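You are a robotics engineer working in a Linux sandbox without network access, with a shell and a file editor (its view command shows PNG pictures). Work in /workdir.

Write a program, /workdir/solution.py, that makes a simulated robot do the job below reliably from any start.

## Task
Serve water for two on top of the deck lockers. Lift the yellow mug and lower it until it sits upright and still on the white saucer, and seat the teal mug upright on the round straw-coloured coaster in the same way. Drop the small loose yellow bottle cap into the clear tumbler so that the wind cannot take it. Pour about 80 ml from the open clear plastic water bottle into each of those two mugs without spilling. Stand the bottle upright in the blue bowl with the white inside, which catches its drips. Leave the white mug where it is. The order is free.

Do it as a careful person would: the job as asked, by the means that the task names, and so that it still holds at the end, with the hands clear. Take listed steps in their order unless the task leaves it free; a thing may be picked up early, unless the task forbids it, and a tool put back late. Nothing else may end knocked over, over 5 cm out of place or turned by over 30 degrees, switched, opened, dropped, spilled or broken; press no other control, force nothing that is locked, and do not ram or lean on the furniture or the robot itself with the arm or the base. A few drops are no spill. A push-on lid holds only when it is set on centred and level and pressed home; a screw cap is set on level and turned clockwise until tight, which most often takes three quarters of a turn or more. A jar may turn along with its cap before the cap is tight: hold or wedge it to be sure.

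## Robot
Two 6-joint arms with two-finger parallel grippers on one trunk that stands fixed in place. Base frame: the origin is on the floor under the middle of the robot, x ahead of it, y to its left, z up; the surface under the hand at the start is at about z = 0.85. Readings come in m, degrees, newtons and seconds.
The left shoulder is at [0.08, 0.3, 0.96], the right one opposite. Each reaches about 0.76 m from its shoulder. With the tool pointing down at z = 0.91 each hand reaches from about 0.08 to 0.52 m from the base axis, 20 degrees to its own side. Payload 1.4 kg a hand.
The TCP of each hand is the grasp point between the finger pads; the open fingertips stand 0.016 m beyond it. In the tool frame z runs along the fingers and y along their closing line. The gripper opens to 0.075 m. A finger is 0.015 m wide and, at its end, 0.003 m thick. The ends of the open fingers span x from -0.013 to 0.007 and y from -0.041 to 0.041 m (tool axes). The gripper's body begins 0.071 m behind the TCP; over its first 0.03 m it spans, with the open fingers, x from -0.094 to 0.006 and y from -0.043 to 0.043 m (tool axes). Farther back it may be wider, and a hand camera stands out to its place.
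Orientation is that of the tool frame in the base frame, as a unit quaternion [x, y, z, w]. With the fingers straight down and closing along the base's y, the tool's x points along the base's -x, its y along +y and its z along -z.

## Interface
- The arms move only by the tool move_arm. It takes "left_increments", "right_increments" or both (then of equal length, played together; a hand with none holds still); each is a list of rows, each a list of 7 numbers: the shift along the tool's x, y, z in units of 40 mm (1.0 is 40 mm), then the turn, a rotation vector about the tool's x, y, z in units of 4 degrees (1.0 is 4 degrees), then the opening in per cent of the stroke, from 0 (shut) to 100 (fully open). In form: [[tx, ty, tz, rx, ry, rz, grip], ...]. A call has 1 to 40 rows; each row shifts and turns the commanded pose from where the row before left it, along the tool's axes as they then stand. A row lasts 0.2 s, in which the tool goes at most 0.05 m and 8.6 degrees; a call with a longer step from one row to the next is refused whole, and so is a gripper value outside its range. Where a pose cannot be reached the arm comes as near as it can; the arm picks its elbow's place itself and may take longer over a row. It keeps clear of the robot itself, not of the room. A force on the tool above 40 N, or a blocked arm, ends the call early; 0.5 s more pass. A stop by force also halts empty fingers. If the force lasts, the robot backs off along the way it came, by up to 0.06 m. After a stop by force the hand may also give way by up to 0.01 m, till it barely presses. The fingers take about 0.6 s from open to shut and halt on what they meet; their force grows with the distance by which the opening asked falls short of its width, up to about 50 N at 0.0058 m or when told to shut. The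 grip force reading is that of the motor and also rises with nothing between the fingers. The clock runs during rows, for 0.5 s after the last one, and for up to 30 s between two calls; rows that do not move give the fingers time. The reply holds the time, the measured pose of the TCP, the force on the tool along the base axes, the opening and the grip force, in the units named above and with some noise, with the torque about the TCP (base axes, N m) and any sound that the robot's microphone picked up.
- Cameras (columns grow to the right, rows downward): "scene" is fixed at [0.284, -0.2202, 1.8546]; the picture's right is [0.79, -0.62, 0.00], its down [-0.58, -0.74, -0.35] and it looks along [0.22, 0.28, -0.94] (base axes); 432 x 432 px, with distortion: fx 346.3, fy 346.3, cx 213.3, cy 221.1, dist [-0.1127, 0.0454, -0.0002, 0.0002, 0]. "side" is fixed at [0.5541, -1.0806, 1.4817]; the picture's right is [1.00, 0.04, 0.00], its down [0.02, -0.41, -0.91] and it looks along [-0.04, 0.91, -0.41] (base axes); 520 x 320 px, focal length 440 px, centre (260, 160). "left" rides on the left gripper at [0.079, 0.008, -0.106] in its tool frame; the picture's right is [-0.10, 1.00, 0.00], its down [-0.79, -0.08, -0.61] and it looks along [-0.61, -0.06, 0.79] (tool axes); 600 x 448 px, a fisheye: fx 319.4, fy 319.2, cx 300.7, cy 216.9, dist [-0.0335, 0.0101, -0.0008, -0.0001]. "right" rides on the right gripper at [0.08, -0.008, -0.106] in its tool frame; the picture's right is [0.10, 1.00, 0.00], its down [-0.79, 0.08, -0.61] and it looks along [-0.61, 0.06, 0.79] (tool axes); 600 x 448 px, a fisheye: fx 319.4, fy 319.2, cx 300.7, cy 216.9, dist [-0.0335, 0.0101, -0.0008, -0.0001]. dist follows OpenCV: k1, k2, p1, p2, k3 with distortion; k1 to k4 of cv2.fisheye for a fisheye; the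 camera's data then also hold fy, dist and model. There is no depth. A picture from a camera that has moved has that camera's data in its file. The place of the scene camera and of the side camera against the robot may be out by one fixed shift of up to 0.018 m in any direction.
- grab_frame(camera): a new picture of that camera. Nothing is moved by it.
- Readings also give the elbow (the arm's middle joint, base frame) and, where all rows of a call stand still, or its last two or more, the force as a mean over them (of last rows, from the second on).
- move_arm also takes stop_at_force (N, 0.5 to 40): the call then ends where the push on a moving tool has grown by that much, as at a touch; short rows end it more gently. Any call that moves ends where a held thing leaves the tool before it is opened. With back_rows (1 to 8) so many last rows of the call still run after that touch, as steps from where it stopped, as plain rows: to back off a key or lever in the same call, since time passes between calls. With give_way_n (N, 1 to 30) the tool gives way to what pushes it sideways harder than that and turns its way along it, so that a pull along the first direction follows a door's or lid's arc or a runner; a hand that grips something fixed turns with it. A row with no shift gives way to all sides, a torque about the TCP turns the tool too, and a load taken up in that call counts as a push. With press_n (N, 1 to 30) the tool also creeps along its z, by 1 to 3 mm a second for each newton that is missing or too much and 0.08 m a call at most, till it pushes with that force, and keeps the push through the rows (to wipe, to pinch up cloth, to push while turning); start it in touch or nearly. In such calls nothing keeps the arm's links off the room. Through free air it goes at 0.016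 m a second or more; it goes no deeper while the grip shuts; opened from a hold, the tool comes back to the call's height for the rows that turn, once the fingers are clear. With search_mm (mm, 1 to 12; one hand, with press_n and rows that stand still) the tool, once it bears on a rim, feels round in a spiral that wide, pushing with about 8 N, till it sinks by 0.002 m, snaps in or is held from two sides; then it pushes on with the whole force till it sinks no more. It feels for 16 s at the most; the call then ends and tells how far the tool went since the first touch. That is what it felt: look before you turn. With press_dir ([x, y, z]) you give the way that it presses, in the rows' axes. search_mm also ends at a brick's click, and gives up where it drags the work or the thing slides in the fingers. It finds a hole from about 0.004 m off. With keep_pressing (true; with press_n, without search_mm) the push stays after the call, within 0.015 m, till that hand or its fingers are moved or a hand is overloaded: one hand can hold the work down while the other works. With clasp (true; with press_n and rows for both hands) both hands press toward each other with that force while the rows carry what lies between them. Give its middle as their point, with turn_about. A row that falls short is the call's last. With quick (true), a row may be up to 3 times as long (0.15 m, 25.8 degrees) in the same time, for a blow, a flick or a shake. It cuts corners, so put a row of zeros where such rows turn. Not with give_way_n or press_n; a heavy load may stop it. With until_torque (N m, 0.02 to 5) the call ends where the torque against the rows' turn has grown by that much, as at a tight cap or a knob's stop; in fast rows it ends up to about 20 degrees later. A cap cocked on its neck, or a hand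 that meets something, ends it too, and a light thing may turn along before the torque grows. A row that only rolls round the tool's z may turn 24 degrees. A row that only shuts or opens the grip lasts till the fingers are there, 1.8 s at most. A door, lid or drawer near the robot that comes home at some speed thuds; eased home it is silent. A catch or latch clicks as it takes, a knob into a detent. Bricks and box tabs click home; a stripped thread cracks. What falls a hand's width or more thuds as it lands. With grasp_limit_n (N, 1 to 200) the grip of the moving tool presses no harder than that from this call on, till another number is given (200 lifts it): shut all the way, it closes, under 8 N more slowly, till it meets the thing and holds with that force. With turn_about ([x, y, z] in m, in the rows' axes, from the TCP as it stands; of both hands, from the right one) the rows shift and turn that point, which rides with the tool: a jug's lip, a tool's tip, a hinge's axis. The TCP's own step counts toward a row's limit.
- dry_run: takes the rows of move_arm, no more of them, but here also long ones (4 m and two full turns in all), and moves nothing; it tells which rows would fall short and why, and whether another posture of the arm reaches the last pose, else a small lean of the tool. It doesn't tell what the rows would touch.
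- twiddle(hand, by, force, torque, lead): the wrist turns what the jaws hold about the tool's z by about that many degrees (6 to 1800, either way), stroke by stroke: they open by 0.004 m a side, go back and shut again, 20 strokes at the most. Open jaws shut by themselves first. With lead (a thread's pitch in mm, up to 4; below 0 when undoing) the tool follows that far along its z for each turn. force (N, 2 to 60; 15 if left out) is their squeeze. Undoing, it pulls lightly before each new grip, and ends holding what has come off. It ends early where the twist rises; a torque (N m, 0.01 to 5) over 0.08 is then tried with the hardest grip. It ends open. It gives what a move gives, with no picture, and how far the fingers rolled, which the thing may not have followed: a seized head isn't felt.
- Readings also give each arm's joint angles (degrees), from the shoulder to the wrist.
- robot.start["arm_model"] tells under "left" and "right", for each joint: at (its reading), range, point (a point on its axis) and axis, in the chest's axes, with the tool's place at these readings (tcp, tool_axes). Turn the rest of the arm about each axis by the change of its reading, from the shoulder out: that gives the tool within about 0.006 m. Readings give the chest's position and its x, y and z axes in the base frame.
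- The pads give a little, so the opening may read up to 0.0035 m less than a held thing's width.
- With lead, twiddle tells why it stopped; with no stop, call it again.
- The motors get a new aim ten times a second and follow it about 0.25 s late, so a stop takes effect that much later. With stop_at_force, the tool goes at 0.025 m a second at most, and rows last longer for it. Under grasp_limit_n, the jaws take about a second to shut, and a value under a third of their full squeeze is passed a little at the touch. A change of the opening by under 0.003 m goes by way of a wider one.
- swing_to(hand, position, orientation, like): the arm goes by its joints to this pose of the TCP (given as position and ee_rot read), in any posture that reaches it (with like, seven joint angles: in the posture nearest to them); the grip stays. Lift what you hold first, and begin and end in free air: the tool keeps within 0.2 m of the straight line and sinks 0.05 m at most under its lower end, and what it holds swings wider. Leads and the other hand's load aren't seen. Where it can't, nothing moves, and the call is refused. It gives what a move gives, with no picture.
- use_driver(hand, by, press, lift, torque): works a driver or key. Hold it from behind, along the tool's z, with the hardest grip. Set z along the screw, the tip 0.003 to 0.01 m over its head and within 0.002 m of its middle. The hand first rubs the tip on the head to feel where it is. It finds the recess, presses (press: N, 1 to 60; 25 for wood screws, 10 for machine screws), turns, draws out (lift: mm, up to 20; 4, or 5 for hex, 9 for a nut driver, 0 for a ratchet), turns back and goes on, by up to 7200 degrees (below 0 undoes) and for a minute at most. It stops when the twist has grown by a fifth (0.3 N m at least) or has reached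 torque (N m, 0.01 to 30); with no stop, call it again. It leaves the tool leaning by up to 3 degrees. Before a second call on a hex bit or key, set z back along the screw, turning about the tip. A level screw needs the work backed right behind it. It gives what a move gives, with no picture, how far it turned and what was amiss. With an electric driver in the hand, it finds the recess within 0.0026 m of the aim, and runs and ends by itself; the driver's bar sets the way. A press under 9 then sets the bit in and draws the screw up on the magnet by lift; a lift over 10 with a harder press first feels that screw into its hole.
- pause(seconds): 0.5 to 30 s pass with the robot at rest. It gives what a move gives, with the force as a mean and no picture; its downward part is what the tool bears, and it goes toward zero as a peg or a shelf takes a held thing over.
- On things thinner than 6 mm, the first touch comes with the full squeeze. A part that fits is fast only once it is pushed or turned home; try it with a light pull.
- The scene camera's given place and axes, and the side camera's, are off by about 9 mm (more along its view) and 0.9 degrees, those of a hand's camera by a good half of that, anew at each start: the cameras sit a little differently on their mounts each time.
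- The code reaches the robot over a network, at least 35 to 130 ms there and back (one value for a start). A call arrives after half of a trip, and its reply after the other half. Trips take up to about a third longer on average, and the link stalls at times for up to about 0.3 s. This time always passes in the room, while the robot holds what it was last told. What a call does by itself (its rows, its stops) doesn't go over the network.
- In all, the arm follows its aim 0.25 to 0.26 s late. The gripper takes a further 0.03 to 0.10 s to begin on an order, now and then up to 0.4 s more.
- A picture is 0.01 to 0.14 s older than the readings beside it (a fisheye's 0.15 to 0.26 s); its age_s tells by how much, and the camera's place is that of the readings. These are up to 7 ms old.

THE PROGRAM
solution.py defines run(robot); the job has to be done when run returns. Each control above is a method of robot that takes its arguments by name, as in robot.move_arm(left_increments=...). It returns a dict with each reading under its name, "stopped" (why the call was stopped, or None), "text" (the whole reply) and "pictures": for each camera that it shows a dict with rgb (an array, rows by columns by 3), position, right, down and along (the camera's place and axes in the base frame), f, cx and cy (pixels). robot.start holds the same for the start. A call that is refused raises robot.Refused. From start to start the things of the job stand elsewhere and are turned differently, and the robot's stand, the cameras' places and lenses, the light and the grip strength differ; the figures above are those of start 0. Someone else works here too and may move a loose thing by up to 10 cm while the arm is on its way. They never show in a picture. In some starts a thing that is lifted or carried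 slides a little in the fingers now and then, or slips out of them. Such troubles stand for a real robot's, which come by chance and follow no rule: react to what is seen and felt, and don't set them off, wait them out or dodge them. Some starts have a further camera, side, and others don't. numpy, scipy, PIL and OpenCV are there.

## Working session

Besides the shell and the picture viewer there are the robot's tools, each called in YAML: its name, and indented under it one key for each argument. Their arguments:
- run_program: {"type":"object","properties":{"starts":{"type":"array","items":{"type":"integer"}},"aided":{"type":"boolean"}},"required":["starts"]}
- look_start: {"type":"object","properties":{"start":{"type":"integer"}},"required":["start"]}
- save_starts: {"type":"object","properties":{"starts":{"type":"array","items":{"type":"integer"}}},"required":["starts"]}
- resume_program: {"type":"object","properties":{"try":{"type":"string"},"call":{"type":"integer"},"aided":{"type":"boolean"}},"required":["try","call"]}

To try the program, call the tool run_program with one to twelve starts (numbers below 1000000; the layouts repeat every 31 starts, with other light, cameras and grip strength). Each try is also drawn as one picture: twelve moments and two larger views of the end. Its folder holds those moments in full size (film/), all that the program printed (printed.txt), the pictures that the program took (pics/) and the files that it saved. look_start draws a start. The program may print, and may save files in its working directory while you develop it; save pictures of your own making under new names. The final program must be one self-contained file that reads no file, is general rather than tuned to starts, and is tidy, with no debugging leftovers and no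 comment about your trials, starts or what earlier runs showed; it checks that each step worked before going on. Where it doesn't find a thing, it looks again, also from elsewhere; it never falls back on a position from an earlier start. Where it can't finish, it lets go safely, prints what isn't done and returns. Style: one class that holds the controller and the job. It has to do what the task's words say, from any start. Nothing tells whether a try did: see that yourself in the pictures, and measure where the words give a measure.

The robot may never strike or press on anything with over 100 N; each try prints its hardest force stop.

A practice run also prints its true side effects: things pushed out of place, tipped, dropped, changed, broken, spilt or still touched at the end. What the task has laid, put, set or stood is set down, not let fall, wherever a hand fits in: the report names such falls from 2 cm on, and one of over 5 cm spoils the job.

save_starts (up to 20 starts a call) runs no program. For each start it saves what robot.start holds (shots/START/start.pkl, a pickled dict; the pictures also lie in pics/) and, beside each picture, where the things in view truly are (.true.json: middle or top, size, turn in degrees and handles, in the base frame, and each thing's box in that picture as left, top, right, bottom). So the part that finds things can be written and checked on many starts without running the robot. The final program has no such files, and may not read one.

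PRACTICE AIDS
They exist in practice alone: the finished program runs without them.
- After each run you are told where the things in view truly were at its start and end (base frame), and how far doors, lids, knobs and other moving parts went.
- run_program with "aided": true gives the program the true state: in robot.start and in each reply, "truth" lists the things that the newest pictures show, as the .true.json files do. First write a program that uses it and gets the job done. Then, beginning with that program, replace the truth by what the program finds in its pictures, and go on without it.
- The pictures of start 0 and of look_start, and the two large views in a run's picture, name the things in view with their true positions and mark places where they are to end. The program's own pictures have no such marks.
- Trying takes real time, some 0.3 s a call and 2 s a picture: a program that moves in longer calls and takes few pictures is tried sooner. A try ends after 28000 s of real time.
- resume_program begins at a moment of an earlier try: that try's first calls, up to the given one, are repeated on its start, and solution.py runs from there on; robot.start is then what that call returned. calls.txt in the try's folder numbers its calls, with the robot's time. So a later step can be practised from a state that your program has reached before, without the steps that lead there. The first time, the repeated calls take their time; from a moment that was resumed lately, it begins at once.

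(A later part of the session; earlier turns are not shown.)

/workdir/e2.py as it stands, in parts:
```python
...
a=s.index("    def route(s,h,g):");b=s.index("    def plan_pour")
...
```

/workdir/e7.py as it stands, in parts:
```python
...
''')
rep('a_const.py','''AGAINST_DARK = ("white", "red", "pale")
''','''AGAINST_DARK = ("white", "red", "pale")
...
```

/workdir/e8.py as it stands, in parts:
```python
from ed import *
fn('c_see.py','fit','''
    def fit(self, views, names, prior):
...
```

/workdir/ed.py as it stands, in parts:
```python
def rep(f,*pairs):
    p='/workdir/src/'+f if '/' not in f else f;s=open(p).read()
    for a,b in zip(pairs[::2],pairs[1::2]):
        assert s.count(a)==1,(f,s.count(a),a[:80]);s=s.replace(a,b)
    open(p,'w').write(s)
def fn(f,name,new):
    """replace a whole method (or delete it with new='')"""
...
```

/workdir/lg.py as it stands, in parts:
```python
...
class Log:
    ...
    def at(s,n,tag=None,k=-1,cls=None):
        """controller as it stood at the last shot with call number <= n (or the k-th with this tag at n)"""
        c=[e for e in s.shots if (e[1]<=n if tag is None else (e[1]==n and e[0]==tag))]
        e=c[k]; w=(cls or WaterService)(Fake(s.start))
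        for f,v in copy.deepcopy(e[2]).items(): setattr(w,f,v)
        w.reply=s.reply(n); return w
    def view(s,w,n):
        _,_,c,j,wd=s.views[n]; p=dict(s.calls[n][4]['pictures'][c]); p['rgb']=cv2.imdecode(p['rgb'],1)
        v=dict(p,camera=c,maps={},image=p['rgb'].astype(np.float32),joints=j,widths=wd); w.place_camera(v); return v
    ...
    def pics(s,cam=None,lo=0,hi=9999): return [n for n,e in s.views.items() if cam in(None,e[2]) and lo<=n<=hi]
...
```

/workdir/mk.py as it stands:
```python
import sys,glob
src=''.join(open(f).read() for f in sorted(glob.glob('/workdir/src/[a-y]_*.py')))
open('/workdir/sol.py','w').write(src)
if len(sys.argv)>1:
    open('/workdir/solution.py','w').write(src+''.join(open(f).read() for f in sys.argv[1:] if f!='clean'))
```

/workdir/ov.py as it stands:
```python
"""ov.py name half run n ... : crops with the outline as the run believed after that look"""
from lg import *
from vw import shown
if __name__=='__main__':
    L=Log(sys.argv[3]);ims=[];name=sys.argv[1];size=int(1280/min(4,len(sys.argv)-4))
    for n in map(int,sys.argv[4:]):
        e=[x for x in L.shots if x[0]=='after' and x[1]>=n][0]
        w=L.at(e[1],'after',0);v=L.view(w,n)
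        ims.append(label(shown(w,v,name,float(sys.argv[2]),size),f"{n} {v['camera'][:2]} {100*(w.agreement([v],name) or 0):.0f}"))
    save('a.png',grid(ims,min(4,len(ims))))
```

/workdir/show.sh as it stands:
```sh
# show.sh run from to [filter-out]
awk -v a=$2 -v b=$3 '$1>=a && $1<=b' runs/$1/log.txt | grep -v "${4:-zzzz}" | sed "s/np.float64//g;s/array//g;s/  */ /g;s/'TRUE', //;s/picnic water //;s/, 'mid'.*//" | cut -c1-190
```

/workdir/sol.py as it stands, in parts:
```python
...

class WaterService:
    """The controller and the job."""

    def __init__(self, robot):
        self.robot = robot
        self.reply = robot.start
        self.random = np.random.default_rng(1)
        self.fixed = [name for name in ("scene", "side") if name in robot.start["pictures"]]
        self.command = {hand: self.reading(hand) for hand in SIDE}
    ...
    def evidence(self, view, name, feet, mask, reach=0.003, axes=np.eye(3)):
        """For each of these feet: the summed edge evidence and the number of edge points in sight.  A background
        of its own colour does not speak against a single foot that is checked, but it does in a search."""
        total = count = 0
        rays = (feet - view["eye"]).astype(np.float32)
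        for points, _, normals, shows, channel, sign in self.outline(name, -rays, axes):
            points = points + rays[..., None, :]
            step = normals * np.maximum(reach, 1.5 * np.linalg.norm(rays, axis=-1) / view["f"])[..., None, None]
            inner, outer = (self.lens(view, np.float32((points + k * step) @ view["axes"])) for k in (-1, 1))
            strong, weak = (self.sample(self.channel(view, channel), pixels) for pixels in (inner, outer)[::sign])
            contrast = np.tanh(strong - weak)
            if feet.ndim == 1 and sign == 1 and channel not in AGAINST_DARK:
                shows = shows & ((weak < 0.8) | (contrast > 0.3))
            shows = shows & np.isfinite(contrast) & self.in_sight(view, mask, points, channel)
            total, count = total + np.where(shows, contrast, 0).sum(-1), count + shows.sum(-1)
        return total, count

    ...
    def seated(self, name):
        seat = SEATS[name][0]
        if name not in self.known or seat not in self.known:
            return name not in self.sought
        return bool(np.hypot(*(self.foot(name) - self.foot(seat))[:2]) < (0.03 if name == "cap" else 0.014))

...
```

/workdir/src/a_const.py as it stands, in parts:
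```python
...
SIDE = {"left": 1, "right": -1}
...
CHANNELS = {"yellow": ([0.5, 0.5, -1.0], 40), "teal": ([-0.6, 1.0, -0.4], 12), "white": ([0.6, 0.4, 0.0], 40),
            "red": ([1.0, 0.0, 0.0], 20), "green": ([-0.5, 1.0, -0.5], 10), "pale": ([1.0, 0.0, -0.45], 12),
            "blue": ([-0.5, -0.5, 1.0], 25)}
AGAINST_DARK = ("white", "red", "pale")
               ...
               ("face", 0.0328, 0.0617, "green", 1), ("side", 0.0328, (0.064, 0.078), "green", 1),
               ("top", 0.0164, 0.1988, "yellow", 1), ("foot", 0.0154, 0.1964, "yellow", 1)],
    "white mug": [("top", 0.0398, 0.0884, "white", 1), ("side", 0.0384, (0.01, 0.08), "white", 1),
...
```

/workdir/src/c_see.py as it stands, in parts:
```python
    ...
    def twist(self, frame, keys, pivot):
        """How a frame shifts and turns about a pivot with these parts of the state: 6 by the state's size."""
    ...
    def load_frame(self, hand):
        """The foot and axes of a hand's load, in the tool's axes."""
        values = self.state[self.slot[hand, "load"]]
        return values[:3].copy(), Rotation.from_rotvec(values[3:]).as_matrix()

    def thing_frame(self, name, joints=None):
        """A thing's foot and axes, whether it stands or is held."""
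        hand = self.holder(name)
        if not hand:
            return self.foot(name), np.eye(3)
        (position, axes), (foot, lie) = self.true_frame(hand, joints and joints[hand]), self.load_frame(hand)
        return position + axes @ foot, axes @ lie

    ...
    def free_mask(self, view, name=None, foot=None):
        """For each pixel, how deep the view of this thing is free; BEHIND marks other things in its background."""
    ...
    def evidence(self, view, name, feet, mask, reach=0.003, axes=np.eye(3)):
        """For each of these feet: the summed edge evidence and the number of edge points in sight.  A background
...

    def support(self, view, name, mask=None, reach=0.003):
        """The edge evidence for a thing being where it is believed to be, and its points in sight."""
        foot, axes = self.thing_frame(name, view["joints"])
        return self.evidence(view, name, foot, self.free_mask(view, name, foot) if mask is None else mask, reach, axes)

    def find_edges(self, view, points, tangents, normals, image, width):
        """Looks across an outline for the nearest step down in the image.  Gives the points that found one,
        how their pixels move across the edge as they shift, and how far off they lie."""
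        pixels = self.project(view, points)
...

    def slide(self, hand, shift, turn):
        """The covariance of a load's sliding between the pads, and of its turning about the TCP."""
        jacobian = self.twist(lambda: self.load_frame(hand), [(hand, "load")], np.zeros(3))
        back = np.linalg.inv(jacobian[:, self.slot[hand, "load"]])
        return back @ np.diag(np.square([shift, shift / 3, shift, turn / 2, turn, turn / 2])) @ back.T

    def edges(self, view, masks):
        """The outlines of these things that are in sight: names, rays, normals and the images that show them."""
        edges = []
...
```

```bash
cd /workdir; bash show.sh 020_start57 160 335 'settle\|look scene\|look side\|travel\|plan_\|->' | sed 's/W [0-9.]* //;s/(.bottle., //' | cut -c1-170 | head -130
```

```text
160 363.6 look left sau99 tea80 coa90 tum98 yel88 bot73
160 363.6 look right tea35 bot69
160 363.6 load bottle foot [ 546.3 -309.8 57.2] tilt [-11.7 51.2] inhand [88.7 -1.3 18. ] [-55.9 0.6 -12.7] w 58.5 [0.519, -0.217, 0.951], 'tilt', 67, [0.87, 1.032]
160 363.6 measure teal mug 85.4 tilt 66.5 [67]
161 374.3 fill yellow mug
161 374.3 pick bottle [ 459.5 -483.3 857. ]
165 384.2 SLID bottle
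166 384.2 look right tea72 yel79 bot61
166 384.2 load bottle foot [ 634.4 -112.8 40.7] tilt [-2.5 -1. ] inhand [86.3 -1.1 20.6] [-55.5 0.3 -14.2] w 57.9 [0.624, -0.117, 0.998], 'tilt', 2, [0.89, 1.106]
171 397.6 SLID bottle
173 397.6 look left sau96 tum97 yel93 bot85
173 397.6 look right yel78 bot29
173 397.6 load bottle foot [630.5 -12.9 32.6] tilt [-1.3 -0.4] inhand [91.3 -3.5 21.5] [-55.3 1.4 -15. ] w 57.9 [0.622, -0.016, 0.988], 'tilt', 1, [0.881, 1.095]
174 408.1 aim_lip yellow mug [1080.7 2349.1 36.6]
178 410.2 SLID bottle
180 410.2 SLID bottle 0.004
180 410.2 look right yel47 bot49
180 410.2 look left sau93 tum97 yel92 bot41
180 410.2 load bottle foot [688.7 -75.9 51. ] tilt [-35.5 36.2] inhand [90.9 4.2 24.4] [-55.1 -1.9 -15.7] w 57.9 [0.62, -0.013, 0.957], 'tilt', 66, [0.874, 1.04]
184 420.0 !! RuntimeError('the right arm stopped: stopped in row 2 (right hand): the arm was blocked; the commanded pose is now the measured one')
185 425.4 !! RuntimeError('the right arm stopped: stopped in row 2 (right hand): the arm was blocked; the commanded pose is now the measured one')
185 425.4 recover
186 431.7 survey
191 436.8 look left bow43 sau99 tea69 whi71 tum96 yel93
191 436.8 look right yel82 bot40
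191 436.8 load bottle foot [630.2 -7. 50. ] tilt [-2.8 -0.1] inhand [91.5 3.9 24.4] [-55.1 -1.5 -15.8] w 57.9 [0.621, -0.012, 1.005], 'tilt', 5, [0.895, 1.115]
191 436.8 things bow [ 459.9 -483.9] sau [723.7 22.3] tea [ 503.3 -109. ] coa [ 752.1 -128.3] whi [ 736.2 -515. ] tum [442.5 34.6] yel [547.4 67. ]
191 436.8 fill yellow mug
191 436.8 pick bottle [ 459.9 -483.9 857. ]
195 447.6 look right yel50 bot42
195 447.6 load bottle foot [648. -50.7 79.7] tilt [-0.8 0.7] inhand [90.9 4. 25. ] [-55. -1.6 -16.1] w 57.9 [0.641, -0.054, 1.035], 'tilt', 3, [0.926, 1.144]
200 459.8 look left sau90 coa90 yel94 bot93
200 459.8 look right yel42 bot32
200 459.8 load bottle foot [576.1 -42.7 74.8] tilt [0.5 0.5] inhand [92.3 3.5 22.7] [-55.2 -1.3 -15.2] w 57.9 [0.573, -0.045, 1.029], 'tilt', 2, [0.921, 1.137]
201 467.8 aim_lip yellow mug [ 298. 1848.8 70.6]
204 468.8 look right sau94 tea46 bot47
204 468.8 look left sau94 yel91 bot42
204 468.8 load bottle foot [ 607. -128. 96.9] tilt [-15.3 50. ] inhand [92.4 3.2 23. ] [-55.1 -0.9 -15.6] w 57.9 [0.573, -0.039, 0.992], 'tilt', 67, [0.909, 1.075]
210 475.9 SLID bottle
212 475.9 look right sau97 tea57 bot53
212 475.9 look left sau90 yel88 bot25
212 475.9 load bottle foot [ 598.7 -137.9 96.5] tilt [-11.8 51.8] inhand [95.4 -0.8 18.7] [-55.7 0.5 -13.6] w 57.9 [0.572, -0.043, 0.988], 'tilt', 68, [0.905, 1.07]
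214 483.1 splash . 81.3
218 494.1 SLID bottle
220 494.1 look left sau91 yel88 bot41
220 494.1 look right sau92 tea58 bot66
220 494.1 load bottle foot [ 604.7 -132.7 97.1] tilt [-14. 50.8] inhand [95.1 -1.1 18.3] [-55.8 1.8 -13.1] w 57.9 [0.573, -0.041, 0.992], 'tilt', 66, [0.907, 1.077]
220 494.1 measure yellow mug 6.3 tilt 66.9 [66]
220 494.1 lip miss 3.7
220 494.1 splash . 83.5
224 509.4 look left sau90 yel91 bot39
224 509.4 look right sau97 tea48 bot62
224 509.4 load bottle foot [ 603.5 -134.8 95.9] tilt [-13.6 51.1] inhand [95.6 -0.7 18.9] [-55.7 1.7 -13.2] w 57.9 [0.573, -0.043, 0.99], 'tilt', 66, [0.905, 1.075]
224 509.4 measure yellow mug 0.0 tilt 67.2 [66]
224 509.4 lip miss 4.2
224 509.4 splash . 85.7
228 522.6 SLID bottle
230 522.6 look left sau91 yel89 bot40
230 522.6 look right sau95 tea63 bot69
230 522.6 load bottle foot [ 604.7 -135.3 99.8] tilt [-13.6 51.5] inhand [96.5 -2. 17.3] [-55.8 3. -12.5] w 57.9 [0.574, -0.042, 0.994], 'tilt', 66, [0.908, 1.079]
230 522.6 measure yellow mug 42.2 tilt 68.5 [66]
230 522.6 lip miss 7.8
230 522.6 aim_lip yellow mug [ 298. 1848.8 70.6]
235 529.7 look right sau94 tea45 bot70
235 529.7 look left sau90 yel91 bot38
235 529.7 load bottle foot [ 606.1 -132.7 101. ] tilt [-14.2 51.5] inhand [96.6 -2.2 17.6] [-55.7 3.3 -12.9] w 57.9 [0.575, -0.04, 0.995], 'tilt', 66, [0.91, 1.08]
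240 535.6 SLID bottle
242 535.6 look right sau93 tea54 bot73
242 535.6 look left sau90 yel89 bot36
242 535.6 load bottle foot [ 605.9 -130.5 97.6] tilt [-14.7 50.8] inhand [96.1 -3.7 17.6] [-55.6 5. -12.9] w 57.9 [0.573, -0.04, 0.996], 'tilt', 63, [0.907, 1.085]
243 541.3 splash . 85.3
247 552.4 look left sau91 yel91 bot37
247 552.4 look right tea49 bot68
247 552.4 load bottle foot [ 604.3 -134.1 95.7] tilt [-14.7 50.5] inhand [96.8 -4.2 17.8] [-55.5 5.5 -13.3] w 57.9 [0.572, -0.044, 0.995], 'tilt', 61, [0.905, 1.086]
247 552.4 measure yellow mug 41.3 tilt 66.7 [61]
247 552.4 lip miss 2.1
247 552.4 splash . 87.5
251 565.6 SLID bottle
253 565.6 look left sau89 yel90 bot54
253 565.6 look right sau88 tea54 bot75
253 565.6 load bottle foot [ 602.6 -136.7 98.9] tilt [-12.7 52.1] inhand [97.4 -7.7 15. ] [-55.7 8.2 -10.8] w 57.9 [0.572, -0.043, 0.997], 'tilt', 61, [0.906, 1.087]
253 565.6 measure yellow mug 42.1 tilt 69.3 [61]
253 565.6 lip miss 10.2
253 565.6 aim_lip yellow mug [ 298. 1848.8 70.6]
258 573.3 look right sau67 tea38 yel70 bot65
258 573.3 look left sau90 yel89 bot37
258 573.3 load bottle foot [ 604. -133.9 104.2] tilt [-13. 52.2] inhand [97.5 -8.2 14.7] [-55.6 8.8 -10.8] w 57.9 [0.574, -0.042, 1.002], 'tilt', 61, [0.911, 1.093]
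263 578.3 SLID bottle
265 578.3 look right tea43 yel73 bot47
265 578.3 look left sau90 yel92 bot32
265 578.3 load bottle foot [ 607.7 -130.8 95.7] tilt [-15.9 50. ] inhand [97.5 -7.4 16.2] [-55.1 9.6 -12.3] w 57.9 [0.573, -0.042, 1.001], 'tilt', 57, [0.906, 1.096]
269 587.6 splash . 87.7
273 598.7 look left sau90 yel91 bot49
273 598.7 look right tea38 yel61 bot65
273 598.7 load bottle foot [ 605.5 -127.6 95.9] tilt [-14.9 50.4] inhand [98. -7.8 16.1] [-55. 9.9 -12.5] w 57.9 [0.573, -0.038, 1.001], 'tilt', 57, [0.906, 1.097]
273 598.7 measure yellow mug 41.6 tilt 66.5 [57]
273 598.7 lip miss 1.3
273 598.7 splash . 89.9
277 612.2 look left sau90 yel90 bot45
277 612.2 look right tea48 yel64 bot69
277 612.2 load bottle foot [ 604.6 -129.4 94.8] tilt [-14.6 50.6] inhand [98. -7.8 16. ] [-55. 10. -12.5] w 57.9 [0.573, -0.04, 0.999], 'tilt', 57, [0.904, 1.095]
277 612.2 measure yellow mug 41.6 tilt 66.9 [57]
277 612.2 lip miss 1.6
277 612.2 splash . 92.1
281 625.3 look left sau91 yel93 bot35
281 625.3 look right sau88 tea48 yel69 bot61
281 625.3 load bottle foot [ 604.9 -128.5 97.4] tilt [-14.7 50.7] inhand [98.1 -7.9 16. ] [-55. 10.2 -12.5] w 57.9 [0.573, -0.039, 1.002], 'tilt', 57, [0.906, 1.097]
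281 625.3 measure yellow mug 42.0 tilt 67.0 [57]
281 625.3 lip miss 2.1
281 625.3 splash . 94.3
287 639.5 SLID bottle 0.004
287 639.5 look left sau91 coa84 yel89 bot14
287 639.5 look right sau94 tea49 yel61 bot50
287 639.5 load bottle foot [ 609.2 -124.2 92.2] tilt [-16.2 47.4] inhand [98.7 1.1 18.8] [-55.3 4.3 -14.2] w 57.9 [0.574, -0.039, 1.005], 'tilt', 57, [0.909, 1.1]
287 639.5 measure yellow mug 61.0 tilt 60.9 [57]
288 650.8 !! RuntimeError('the bottle does not show where it is believed to be')
288 650.8 recover
289 656.4 survey
296 662.0 look left bow31 sau98 tea61 whi90 tum95 yel90 bot97
296 662.0 look right yel78 bot28
296 662.0 load bottle foot [580.4 -40.2 72.1] tilt [ 1.9 -2.2] inhand [100.6 2.6 16.5] [-55.8 2.3 -12.7] w 57.9 [0.579, -0.047, 1.03], 'tilt', 3, [0.921, 1.139]
296 662.0 things bow [ 461. -484.1] sau [723.9 22.7] tea [ 502.9 -109.6] coa [ 751.9 -128.1] whi [ 737.5 -514.6] tum [442.7 34. ] yel [548.7 67. ]
296 662.0 fill yellow mug
296 662.0 pick bottle [ 461. -484.1 856.9]
300 674.2 look right yel70 bot32
300 674.2 load bottle foot [614.8 -56.6 84.9] tilt [ 2.5 -0.8] inhand [100.9 3. 16.6] [-56. 1.5 -12.1] w 57.9 [0.618, -0.058, 1.051], 'tilt', 3, [0.943, 1.159]
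306 686.5 look left sau95 yel93 bot63
306 686.5 look right yel82 bot24
306 686.5 load bottle foot [624.4 -18.6 76.2] tilt [-1.4 0. ] inhand [98.4 2.2 14.6] [-56. 1.8 -11.9] w 57.9 [0.622, -0.02, 1.032], 'tilt', 3, [0.923, 1.14]
307 693.8 aim_lip yellow mug [1059.5 2280.9 67.2]
```

```bash
cd /workdir; python - <<'E'
from lg import *
L=Log('020_start57'); print([(n,L.views[n][2]) for n in L.pics(None,150,335)])
E
python ov.py bottle 0.15 020_start57 159 160 203 204 227 228 271 272
```

```text
[(150, 'right'), (153, 'left'), (154, 'right'), (157, 'left'), (158, 'right'), (159, 'scene'), (160, 'side'), (164, 'scene'), (165, 'right'), (166, 'side'), (170, 'left'), (171, 'right'), (172, 'scene'), (173, 'side'), (177, 'right'), (178, 'left'), (179, 'scene'), (180, 'side'), (187, 'scene'), (188, 'side'), (190, 'left'), (191, 'right'), (194, 'scene'), (195, 'right'), (199, 'left'), (200, 'right'), (203, 'right'), (204, 'left'), (209, 'right'), (210, 'left'), (211, 'scene'), (212, 'side'), (217, 'left'), (218, 'right'), (219, 'scene'), (220, 'side'), (223, 'left'), (224, 'right'), (227, 'left'), (228, 'right'), (229, 'scene'), (230, 'side'), (234, 'right'), (235, 'left'), (239, 'right'), (240, 'left'), (241, 'scene'), (242, 'side'), (246, 'left'), (247, 'right'), (250, 'left'), (251, 'right'), (252, 'scene'), (253, 'side'), (257, 'right'), (258, 'left'), (262, 'right'), (263, 'left'), (264, 'scene'), (265, 'side'), (272, 'left'), (273, 'right'), (276, 'left'), (277, 'right'), (280, 'left'), (281, 'right'), (284, 'left'), (285, 'right'), (286, 'scene'), (287, 'side'), (290, 'scene'), (291, 'side'), (293, 'left'), (294, 'right'), (295, 'scene'), (296, 'side'), (299, 'scene'), (300, 'right'), (305, 'left'), (306, 'right'), (311, 'right'), (312, 'left'), (313, 'scene'), (314, 'side'),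 (319, 'right'), (320, 'left'), (321, 'scene'), (322, 'side'), (328, 'left'), (329, 'right'), (330, 'scene'), (331, 'side')]Traceback (most recent call last):
  File "/workdir/ov.py", line 8, in <module>
    w=L.at(e[1],'after',0);v=L.view(w,n)
                             ~~~~~~^^^^^
  File "/workdir/lg.py", line 29, in view
    _,_,c,j,wd=s.views[n]; p=dict(s.calls[n][4]['pictures'][c]); p['rgb']=cv2.imdecode(p['rgb'],1)
               ~~~~~~~^^^
KeyError: 271
```

View /workdir/v/a.png

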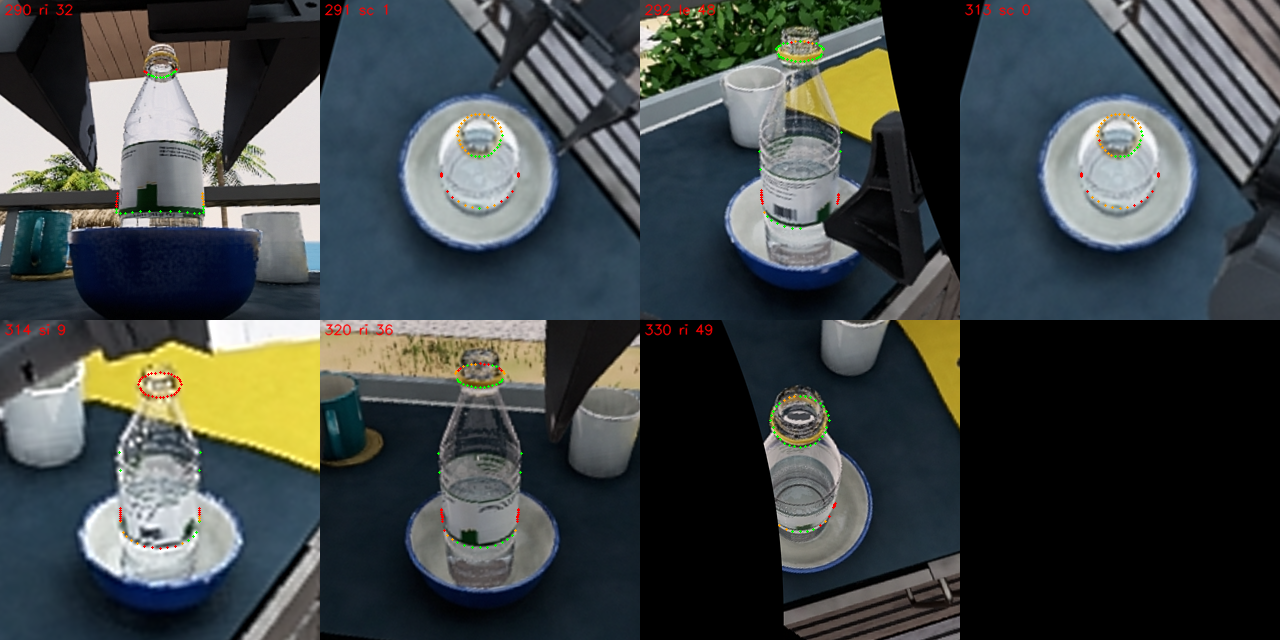

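```bash
cd /workdir; python ov.py bottle 0.15 020_start57 157 158 204 203 227 228 272 273 178 312 320 328
```

```text
(no output)
```

View /workdir/v/a.png

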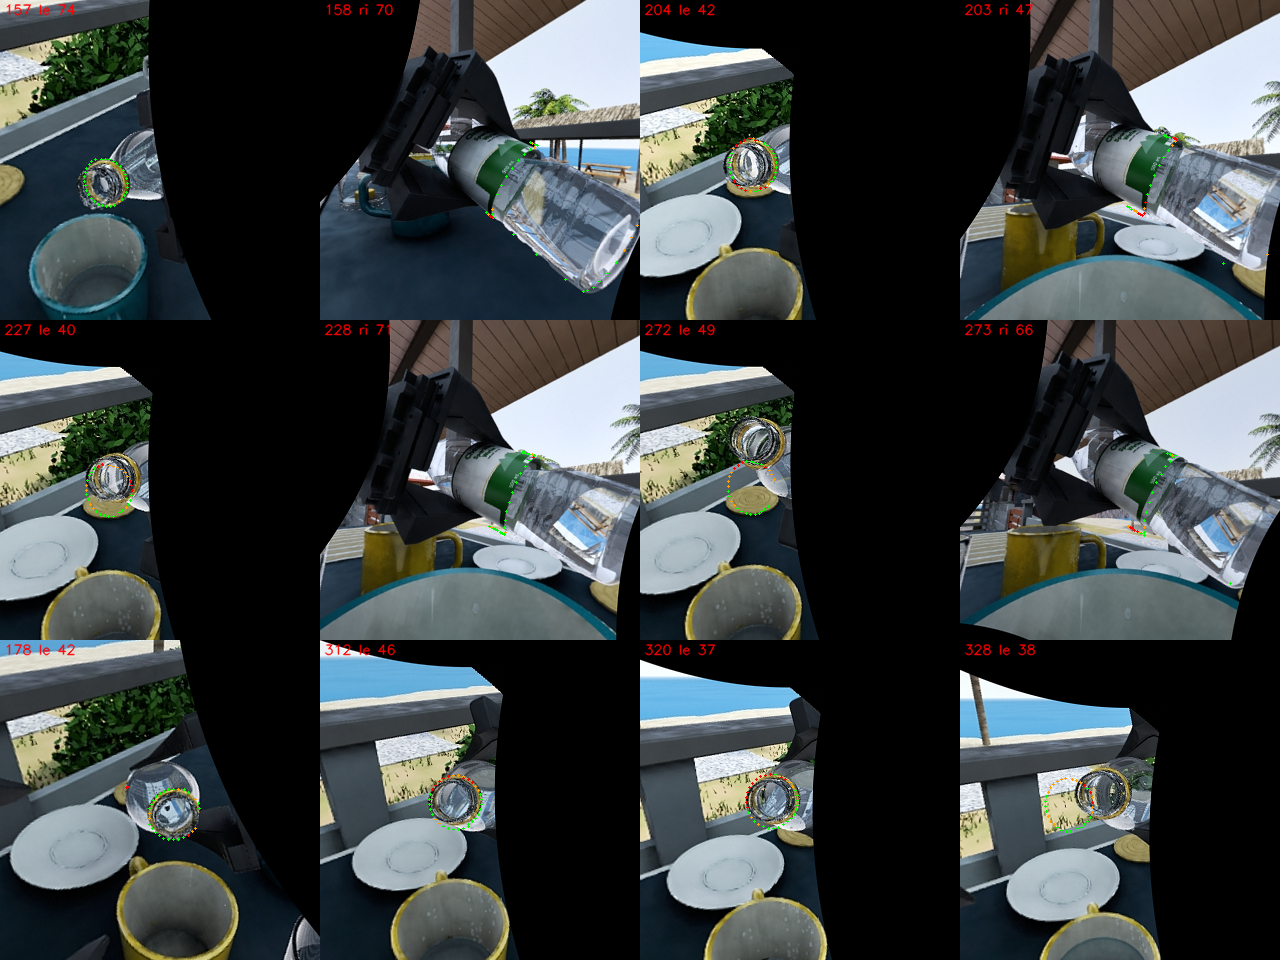

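```bash
cd /workdir; cat rs.py rs2.py; cat ed.py; for r in 020_start35 020_start48 020_start65 020_start68 020_start69 020_start71 020_start72; do echo $r $(grep -c "SLID bottle" runs/$r/log.txt) $(grep "load bottle" runs/$r/log.txt | sed 's/.*inhand//;s/W .*//;s/[][]/ /g' | awk '{printf "%.0f/%.0f ", $2, $5}'); done
```

```text
"""continuous replay of the looks in a call range; prints the load against truth"""
from rl import *
class R2(Rep):
    def snap(s,c):
        try: return super().snap(c)
        except KeyError: s.fixed_missing=True; raise
    def refit_load(s,n,v,*a):
        t=time.time();r=super().refit_load(n,v,*a);s.note+=str(a and round(a[0],3) or "")+'%s %.2fs'%('SLID' if r else '',time.time()-t);return r
def looks(L,lo,hi):
    S=L.shots
    for i,e in enumerate(S):
        if e[0]=='before' and lo<=e[1]<=hi:
            a=next((x for x in S[i+1:] if x[0]=='after'),None)
            if a: yield e,L.pics(None,e[1]+1,a[1])
def mk(L,e):
    w=R2(Fake(L.start)); w.L=L
    for f,v in copy.deepcopy(e[2]).items(): setattr(w,f,v)
    return w
def step(w,L,e,ns):
    w.todo=list(ns);w.reply=L.reply(e[1]);w.fixed=[];w.note=''
    return w.look(*[L.views[n][2] for n in ns])
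if __name__=='__main__':
    L=Log(sys.argv[1]);w=None
    for e,ns in looks(L,int(sys.argv[2]),int(sys.argv[3])):
        w=w or mk(L,e)
        if w.held!=e[2]['held']: break
        V=step(w,L,e,ns)
        for h,n in w.held.items():
            if n:
                f,A=w.thing_frame(n);lf,lA=w.load_frame(h);c=f+A[:,2]*BODIES[n][-1][1]/2
                t=min((t for k in ns for t in L.truth(k) if 'tilt' in t),key=lambda t:np.linalg.norm(t['centre']-c))
                print(ns[-1],''.join(v['camera'][:2] for v in V),lf*1000,np.degrees(lA[1:,2]),'tilt %.1f/%d'%(np.degrees(np.arccos(A[2,2])),t['tilt']),'err',(c-t['centre'])*1000,[int(100*(w.agreement([v],n) or 0)) for v in V],w.note)
"""continuous replay of every carry; prints worst errors and wide refits"""
from rs import *
for run in sys.argv[1:]:
    L=Log(run);w=None;out=[];worst=None
    for e,ns in looks(L,0,9999):
        if w is None or w.held!=e[2]['held']:
            if worst: out.append('%s@%d %.0fmm %.0fdeg'%tuple(worst))
            w=mk(L,e);worst=None
        if not [n for n in w.loads() if n!='cap']: continue
        V=step(w,L,e,ns)
        for h,n in w.held.items():
            if n:
                f,A=w.thing_frame(n);c=f+A[:,2]*BODIES[n][-1][1]/2
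                T=[t for k in ns for t in L.truth(k) if 'tilt' in t and t['name'][-3:]==n[-3:]]
                if not T: continue
                t=min(T,key=lambda t:np.linalg.norm(t['centre']-c))
                if np.linalg.norm(t['centre']-c)>.06: continue
                dz=abs(c[2]-t['centre'][2])*1000;dt=abs(np.degrees(np.arccos(A[2,2]))-t['tilt'])
                worst=[n[:3],ns[-1],max(dz,worst[2] if worst else 0),max(dt,worst[3] if worst else 0)]
                if w.note.count('s')>1: out.append('[%d %s %s]'%(ns[-1],n[:3],w.note.split('s')[1]))
    print(run,' '.join(out),flush=True)
def rep(f,*pairs):
    p='/workdir/src/'+f if '/' not in f else f;s=open(p).read()
    for a,b in zip(pairs[::2],pairs[1::2]):
        assert s.count(a)==1,(f,s.count(a),a[:80]);s=s.replace(a,b)
    open(p,'w').write(s)
def fn(f,name,new):
    """replace a whole method (or delete it with new='')"""
    import re
    p='/workdir/src/'+f;s=open(p).read()
    m=re.search(r'(    @staticmethod\n)?    def %s\(.*?\n(?=\n    (def |@|# ---)|\n\ndef |\n?\Z)'%name,s,re.S)
    assert m,name
    s=s[:m.start()]+(new.strip('\n')+'\n' if new else '')+s[m.end()+(0 if new else 1):]
    open(p,'w').write(s)
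020_start35 0 -0/-0 -0/-1 0/-1 -0/-0 -0/-0 -0/-0 -0/-0 -0/-0 -0/-0 -0/-0 -0/-0 -0/-0 -0/-1 -0/-1 0/-1 -0/-1 -0/-0 -0/-0 -1/-0 -1/-0 -1/0 -2/0 -2/0 -1/0 -2/0 -2/1
020_start48 2 0/-0 1/1 1/0 1/0 1/-0 1/0 1/0 1/0 1/0 1/0 1/0 1/0 1/0 1/-0 1/-0 2/-0 1/-0 1/-0 -2/1 -2/1 -2/1 -2/1 -3/1 -3/2 -3/1 -2/1
020_start65 0 -0/0 -0/0 -1/1 -1/1 -1/1 -1/1 -1/1 -1/1 -1/1 -1/1 -1/1 -1/1 -1/1 -1/1 -1/1 1/-1 0/-0 0/-0 0/-0 0/-0 -0/-0 -0/-0 -0/0 -2/1 -2/0
020_start68 2 -0/-0 -2/2 -1/1 -1/1 -1/1 -1/1 -1/1 -1/1 2/-0 2/-0 2/-0 1/0 1/0 1/1 1/0 1/0 1/0 1/-0 1/-0 1/-0 0/1 1/1 -2/1
020_start69 2 -1/-0 -1/1 -1/1 -1/1 -1/1 -1/1 -1/1 -1/1 -1/1 -1/1 -1/1 -0/1 1/0 1/0 1/0 1/0 1/0 1/1 1/1 2/0 2/-0 2/-0 2/-0 2/-0 3/-0 3/-0 3/-0 2/-0
020_start71 0 0/-0 -2/1 -2/1 -1/1 -1/0 -1/1 -2/1 -2/1 -2/1 -2/1 -2/1 -2/1 -2/1 -3/1 -2/1 -2/0 -2/0 -2/0 -2/0 -2/0 -2/0 -2/1 -2/1 -2/1
020_start72 0 0/0 1/-0 1/-0 0/0 0/0 0/0 0/0 0/-0 1/-0 1/-0 1/-0 1/-0 2/-1 2/-1 2/-0 1/0 1/0 1/0 1/0 2/0 1/0 1/0
```

```bash
cd /workdir; mkdir -p bak/s020 && cp src/*.py bak/s020/; cat > e.py <<'E'
from ed import *
rep('a_const.py','''            "blue": ([-0.5, -0.5, 1.0], 25)}''','''            "blue": ([-0.5, -0.5, 1.0], 25), "band": ([0.5, 0.5, -1.0], 40)}''',
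'''("top", 0.0164, 0.1988, "yellow", 1), ("foot", 0.0154, 0.1964, "yellow", 1)]''','''("top", 0.0164, 0.1988, "band", 1), ("foot", 0.0154, 0.1964, "band", 1)]''')
fn('c_see.py','channel','''
    @staticmethod
    def channel(view, name):
        """A colour channel, in units of a clear edge.  That of the thin band on the bottle's neck is blank
        wherever something broad has its colour."""
        if name not in view["maps"]:
            weights, step = CHANNELS[name]
            image = view["maps"][name] = cv2.GaussianBlur(view["image"] @ np.float32(weights) / step, (0, 0), 0.7)
            if name == "band":
                disc = cv2.getStructuringElement(cv2.MORPH_ELLIPSE, (13, 13))
                broad = cv2.morphologyEx(np.uint8(cv2.medianBlur(image, 5) > 0.6), cv2.MORPH_OPEN, disc)
                image[cv2.dilate(broad, disc[4:-4, 4:-4]) > 0] = np.nan
        return view["maps"][name]
''')
fn('c_see.py','slide','''
    def slide(self, hand, shift, turn):
        """The covariance of a load's sliding between the pads, and of its turning about the TCP.  The pads hold
        the bottle squarely, while a mug can rock on them."""
        jacobian = self.twist(lambda: self.load_frame(hand), [(hand, "load")], np.zeros(3))
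        back, rock = np.linalg.inv(jacobian[:, self.slot[hand, "load"]]), 0.12 if self.held[hand] == "bottle" else 0.5
        return back @ np.diag(np.square([shift, 0.7 * rock * shift, shift, rock * turn, turn, rock * turn])) @ back.T
''')
fn('c_see.py','support','''
    def support(self, view, name, mask=None, reach=0.003):
        """The edge evidence for a thing being where it is believed to be, and its points in sight."""
        if name == "bottle" and view["camera"] not in SIDE and self.seated(name):
            return 0, 0  # from afar it does not show against the bowl
        foot, axes = self.thing_frame(name, view["joints"])
        return self.evidence(view, name, foot, self.free_mask(view, name, foot) if mask is None else mask, reach, axes)
''')
E
python e.py; python mk.py; (OMP_NUM_THREADS=1 python rs.py 020_start57 160 331 | cut -c1-130 > a0.txt &  OMP_NUM_THREADS=1 python rs2.py 020_start48 020_start68 020_start69 020_start71 > a1.txt; wait); cat a0.txt a1.txt
```

```text
166 scrisi [87.2 -1.3 19.6] [  0.5 -13.6] tilt 2.5/2 err [ 5.8  1.7 -1.4] [23, 59, 43]  0.40s
173 leriscsi [90.2 -1.7 22.1] [  0.8 -14.9] tilt 0.8/1 err [5.9 2.4 1.4] [89, 27, 24, 48]  0.56s
180 rilescsi [93.6  0.4 21.8] [ -0.5 -14.6] tilt 63.6/66 err [ 3.   3.8 -5. ] [65, 38, 88, 88] SLID 0.59s
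191 leri [93.7  0.4 21.9] [ -0.5 -14.7] tilt 3.2/5 err [ 5.5  2.  -0.4] [0, 49]  0.33s
195 scri [93.5  0.3 22.1] [ -0.5 -15.1] tilt 2.4/3 err [ 5.2  2.2 -0.4] [41, 69]  0.30s
200 leri [93.7  0.2 21.8] [ -0.5 -15. ] tilt 1.2/2 err [4.4 2.1 1. ] [94, 44]  0.30s
204 rile [93.7  0.1 21.6] [ -0.3 -15.1] tilt 66.9/67 err [ 5.3  3.  -0.5] [67, 45]  0.26s
212 rilescsi [95.3 -0.  18.2] [ -0.3 -13.6] tilt 67.3/68 err [ 4.6  1.6 -1. ] [51, 43, 83, 88]  0.68s
220 leriscsi [95.8 -0.  17.3] [ -0.2 -13.4] tilt 65.1/66 err [4.8 1.9 0.2] [55, 54, 83, 88]  0.90s
224 leri [96.2 -0.  18. ] [ -0.2 -13.7] tilt 65.4/66 err [ 4.2  1.7 -0.7] [50, 65]  0.23s
230 leriscsi [96.4  0.1 17.9] [ -0.3 -13.8] tilt 65.3/66 err [ 4.1  1.5 -0.8] [52, 60, 84, 91]  0.72s
235 rile [96.3  0.  18. ] [ -0.2 -13.8] tilt 65.3/66 err [ 4.1  1.9 -1.6] [58, 37]  0.20s
242 rilescsi [96.1  0.1 17.2] [ -0.3 -13.5] tilt 62.0/63 err [ 4.5  1.6 -0.9] [55, 43, 85, 88]  0.70s
247 leri [96.4  0.1 17.7] [ -0.3 -13.7] tilt 61.0/61 err [ 4.6  1.7 -0.8] [41, 56]  0.31s
253 leriscsi [96.2  0.2 17.9] [ -0.3 -13.9] tilt 60.8/61 err [ 4.9  1.1 -2.1] [40, 50, 84, 89]  0.54s
258 rile [96.2  0.2 18. ] [ -0.3 -13.9] tilt 60.6/61 err [ 4.2  2.3 -2. ] [47, 48]  0.29s
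265 rilescsi [95.8  0.3 18.7] [ -0.4 -14.4] tilt 56.5/57 err [ 4.   1.4 -1.8] [61, 34, 84, 87]  0.50s
273 leri [95.8  0.3 18.6] [ -0.4 -14.4] tilt 56.4/57 err [ 4.1  1.  -1.3] [40, 58]  0.21s
277 leri [95.9  0.3 18.5] [ -0.4 -14.3] tilt 56.6/57 err [ 4.   1.7 -0.9] [52, 54]  0.18s
281 leri [95.6  0.3 18.8] [ -0.4 -14.4] tilt 56.5/57 err [ 4.6  1.8 -1.5] [52, 61]  0.20s
287 leriscsi [95.5  0.3 18.5] [ -0.4 -14.3] tilt 56.6/57 err [ 4.6  1.4 -2.1] [43, 63, 82, 85]  0.59s
296 leriscsi [95.3  0.1 19.3] [ -0.2 -14.1] tilt 3.2/3 err [ 4.8  2.2 -1.4] [98, 42, 25, 77]  0.60s
300 scri [95.3  0.1 19.5] [ -0.2 -14.1] tilt 2.9/3 err [ 5.2 -0.2 -1.9] [22, 50]  0.23s
306 leri [90.   0.2 27.5] [ -0.3 -16.8] tilt 5.5/3 err [6.6 4.6 1.6] [55, 66] SLID 0.24s
314 rilescsi [92.4  1.4 23.5] [ -1.  -15.3] tilt 62.7/65 err [ 2.2  3.7 -6.6] [63, 47, 88, 89] SLID 0.58s
322 rilescsi [92.4  1.9 20.9] [ -1.2 -14.9] tilt 66.6/69 err [ 1.7  4.5 -4.3] [49, 36, 83, 93]  0.56s
331 leriscsi [92.9  1.8 19.6] [ -1.1 -14.5] tilt 68.7/71 err [ 3.5  4.7 -1.4] [27, 46, 79, 79]  0.49s
020_start48 tea@83 3mm 4deg yel@127 2mm 1deg [250 bot 0.002 0.52] bot@285 2mm 1deg yel@371 5mm 1deg
020_start68 yel@69 3mm 1deg bot@192 4mm 2deg tea@251 1mm 1deg yel@288 1mm 1deg
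020_start69 yel@70 7mm 2deg bot@215 2mm 2deg tea@268 2mm 4deg yel@337 5mm 2deg
020_start71 yel@79 2mm 1deg bot@208 2mm 2deg tea@256 2mm 1deg yel@303 2mm 1deg
```

```bash
cd /workdir; cat > t.py <<'E'
from lg import *
import sol
src=open('sol.py').read()
ns={};exec(src.replace('''for k in (-1, 1))
            strong''','''for k in (-0.5 if channel == "band" else -1, 1))
            strong'''),ns)
for run in '020_start57 020_start48 020_start68 020_start69 020_start71 020_start35 020_start65 020_start72'.split():
    L=Log(run);out=[]
    for e in [x for x in L.shots if x[0]=='measure'][::2]:
        n=max(L.pics('left',0,e[1]));a=[]
        for cls in (WaterService,ns['WaterService']):
            w=L.at(e[1],'measure',0,cls);v=L.view(w,n);t,c=w.support(v,'bottle');a.append(100*t/max(c,1))
        out.append('%d/%d(%d)'%(*a,c))
    print(run,*out)
E
OMP_NUM_THREADS=1 python t.py
```

```text
020_start57 75/90(32) 69/83(32) 70/88(32) 73/85(32) 73/85(32) 15/13(14) 13/15(16) 23/20(15) -3/16(13) 6/0(14)
020_start48 70/72(32) 70/75(32) 69/72(32) 69/75(32) 80/88(30) 77/85(28)
020_start68 69/87(26) 66/86(25) 78/84(27) 71/79(27) 64/82(31) 67/79(31)
020_start69 69/84(32) 63/82(32) 64/84(32) 63/74(32) 70/79(32) 74/86(29) 46/48(22)
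020_start71 82/92(29) 78/90(24) 82/92(24) 81/88(24) 76/81(23) 78/86(22)
020_start35 77/91(32) 72/88(32) 76/90(32) 67/86(32) 81/77(25) 81/84(25) 82/87(23)
020_start65 73/91(26) 70/91(25) 64/87(26) 64/83(26) 69/85(27) 80/87(30) 79/86(27)
020_start72 53/44(6) 0/0(0) 0/0(0) 46/44(6) 69/78(32)
```

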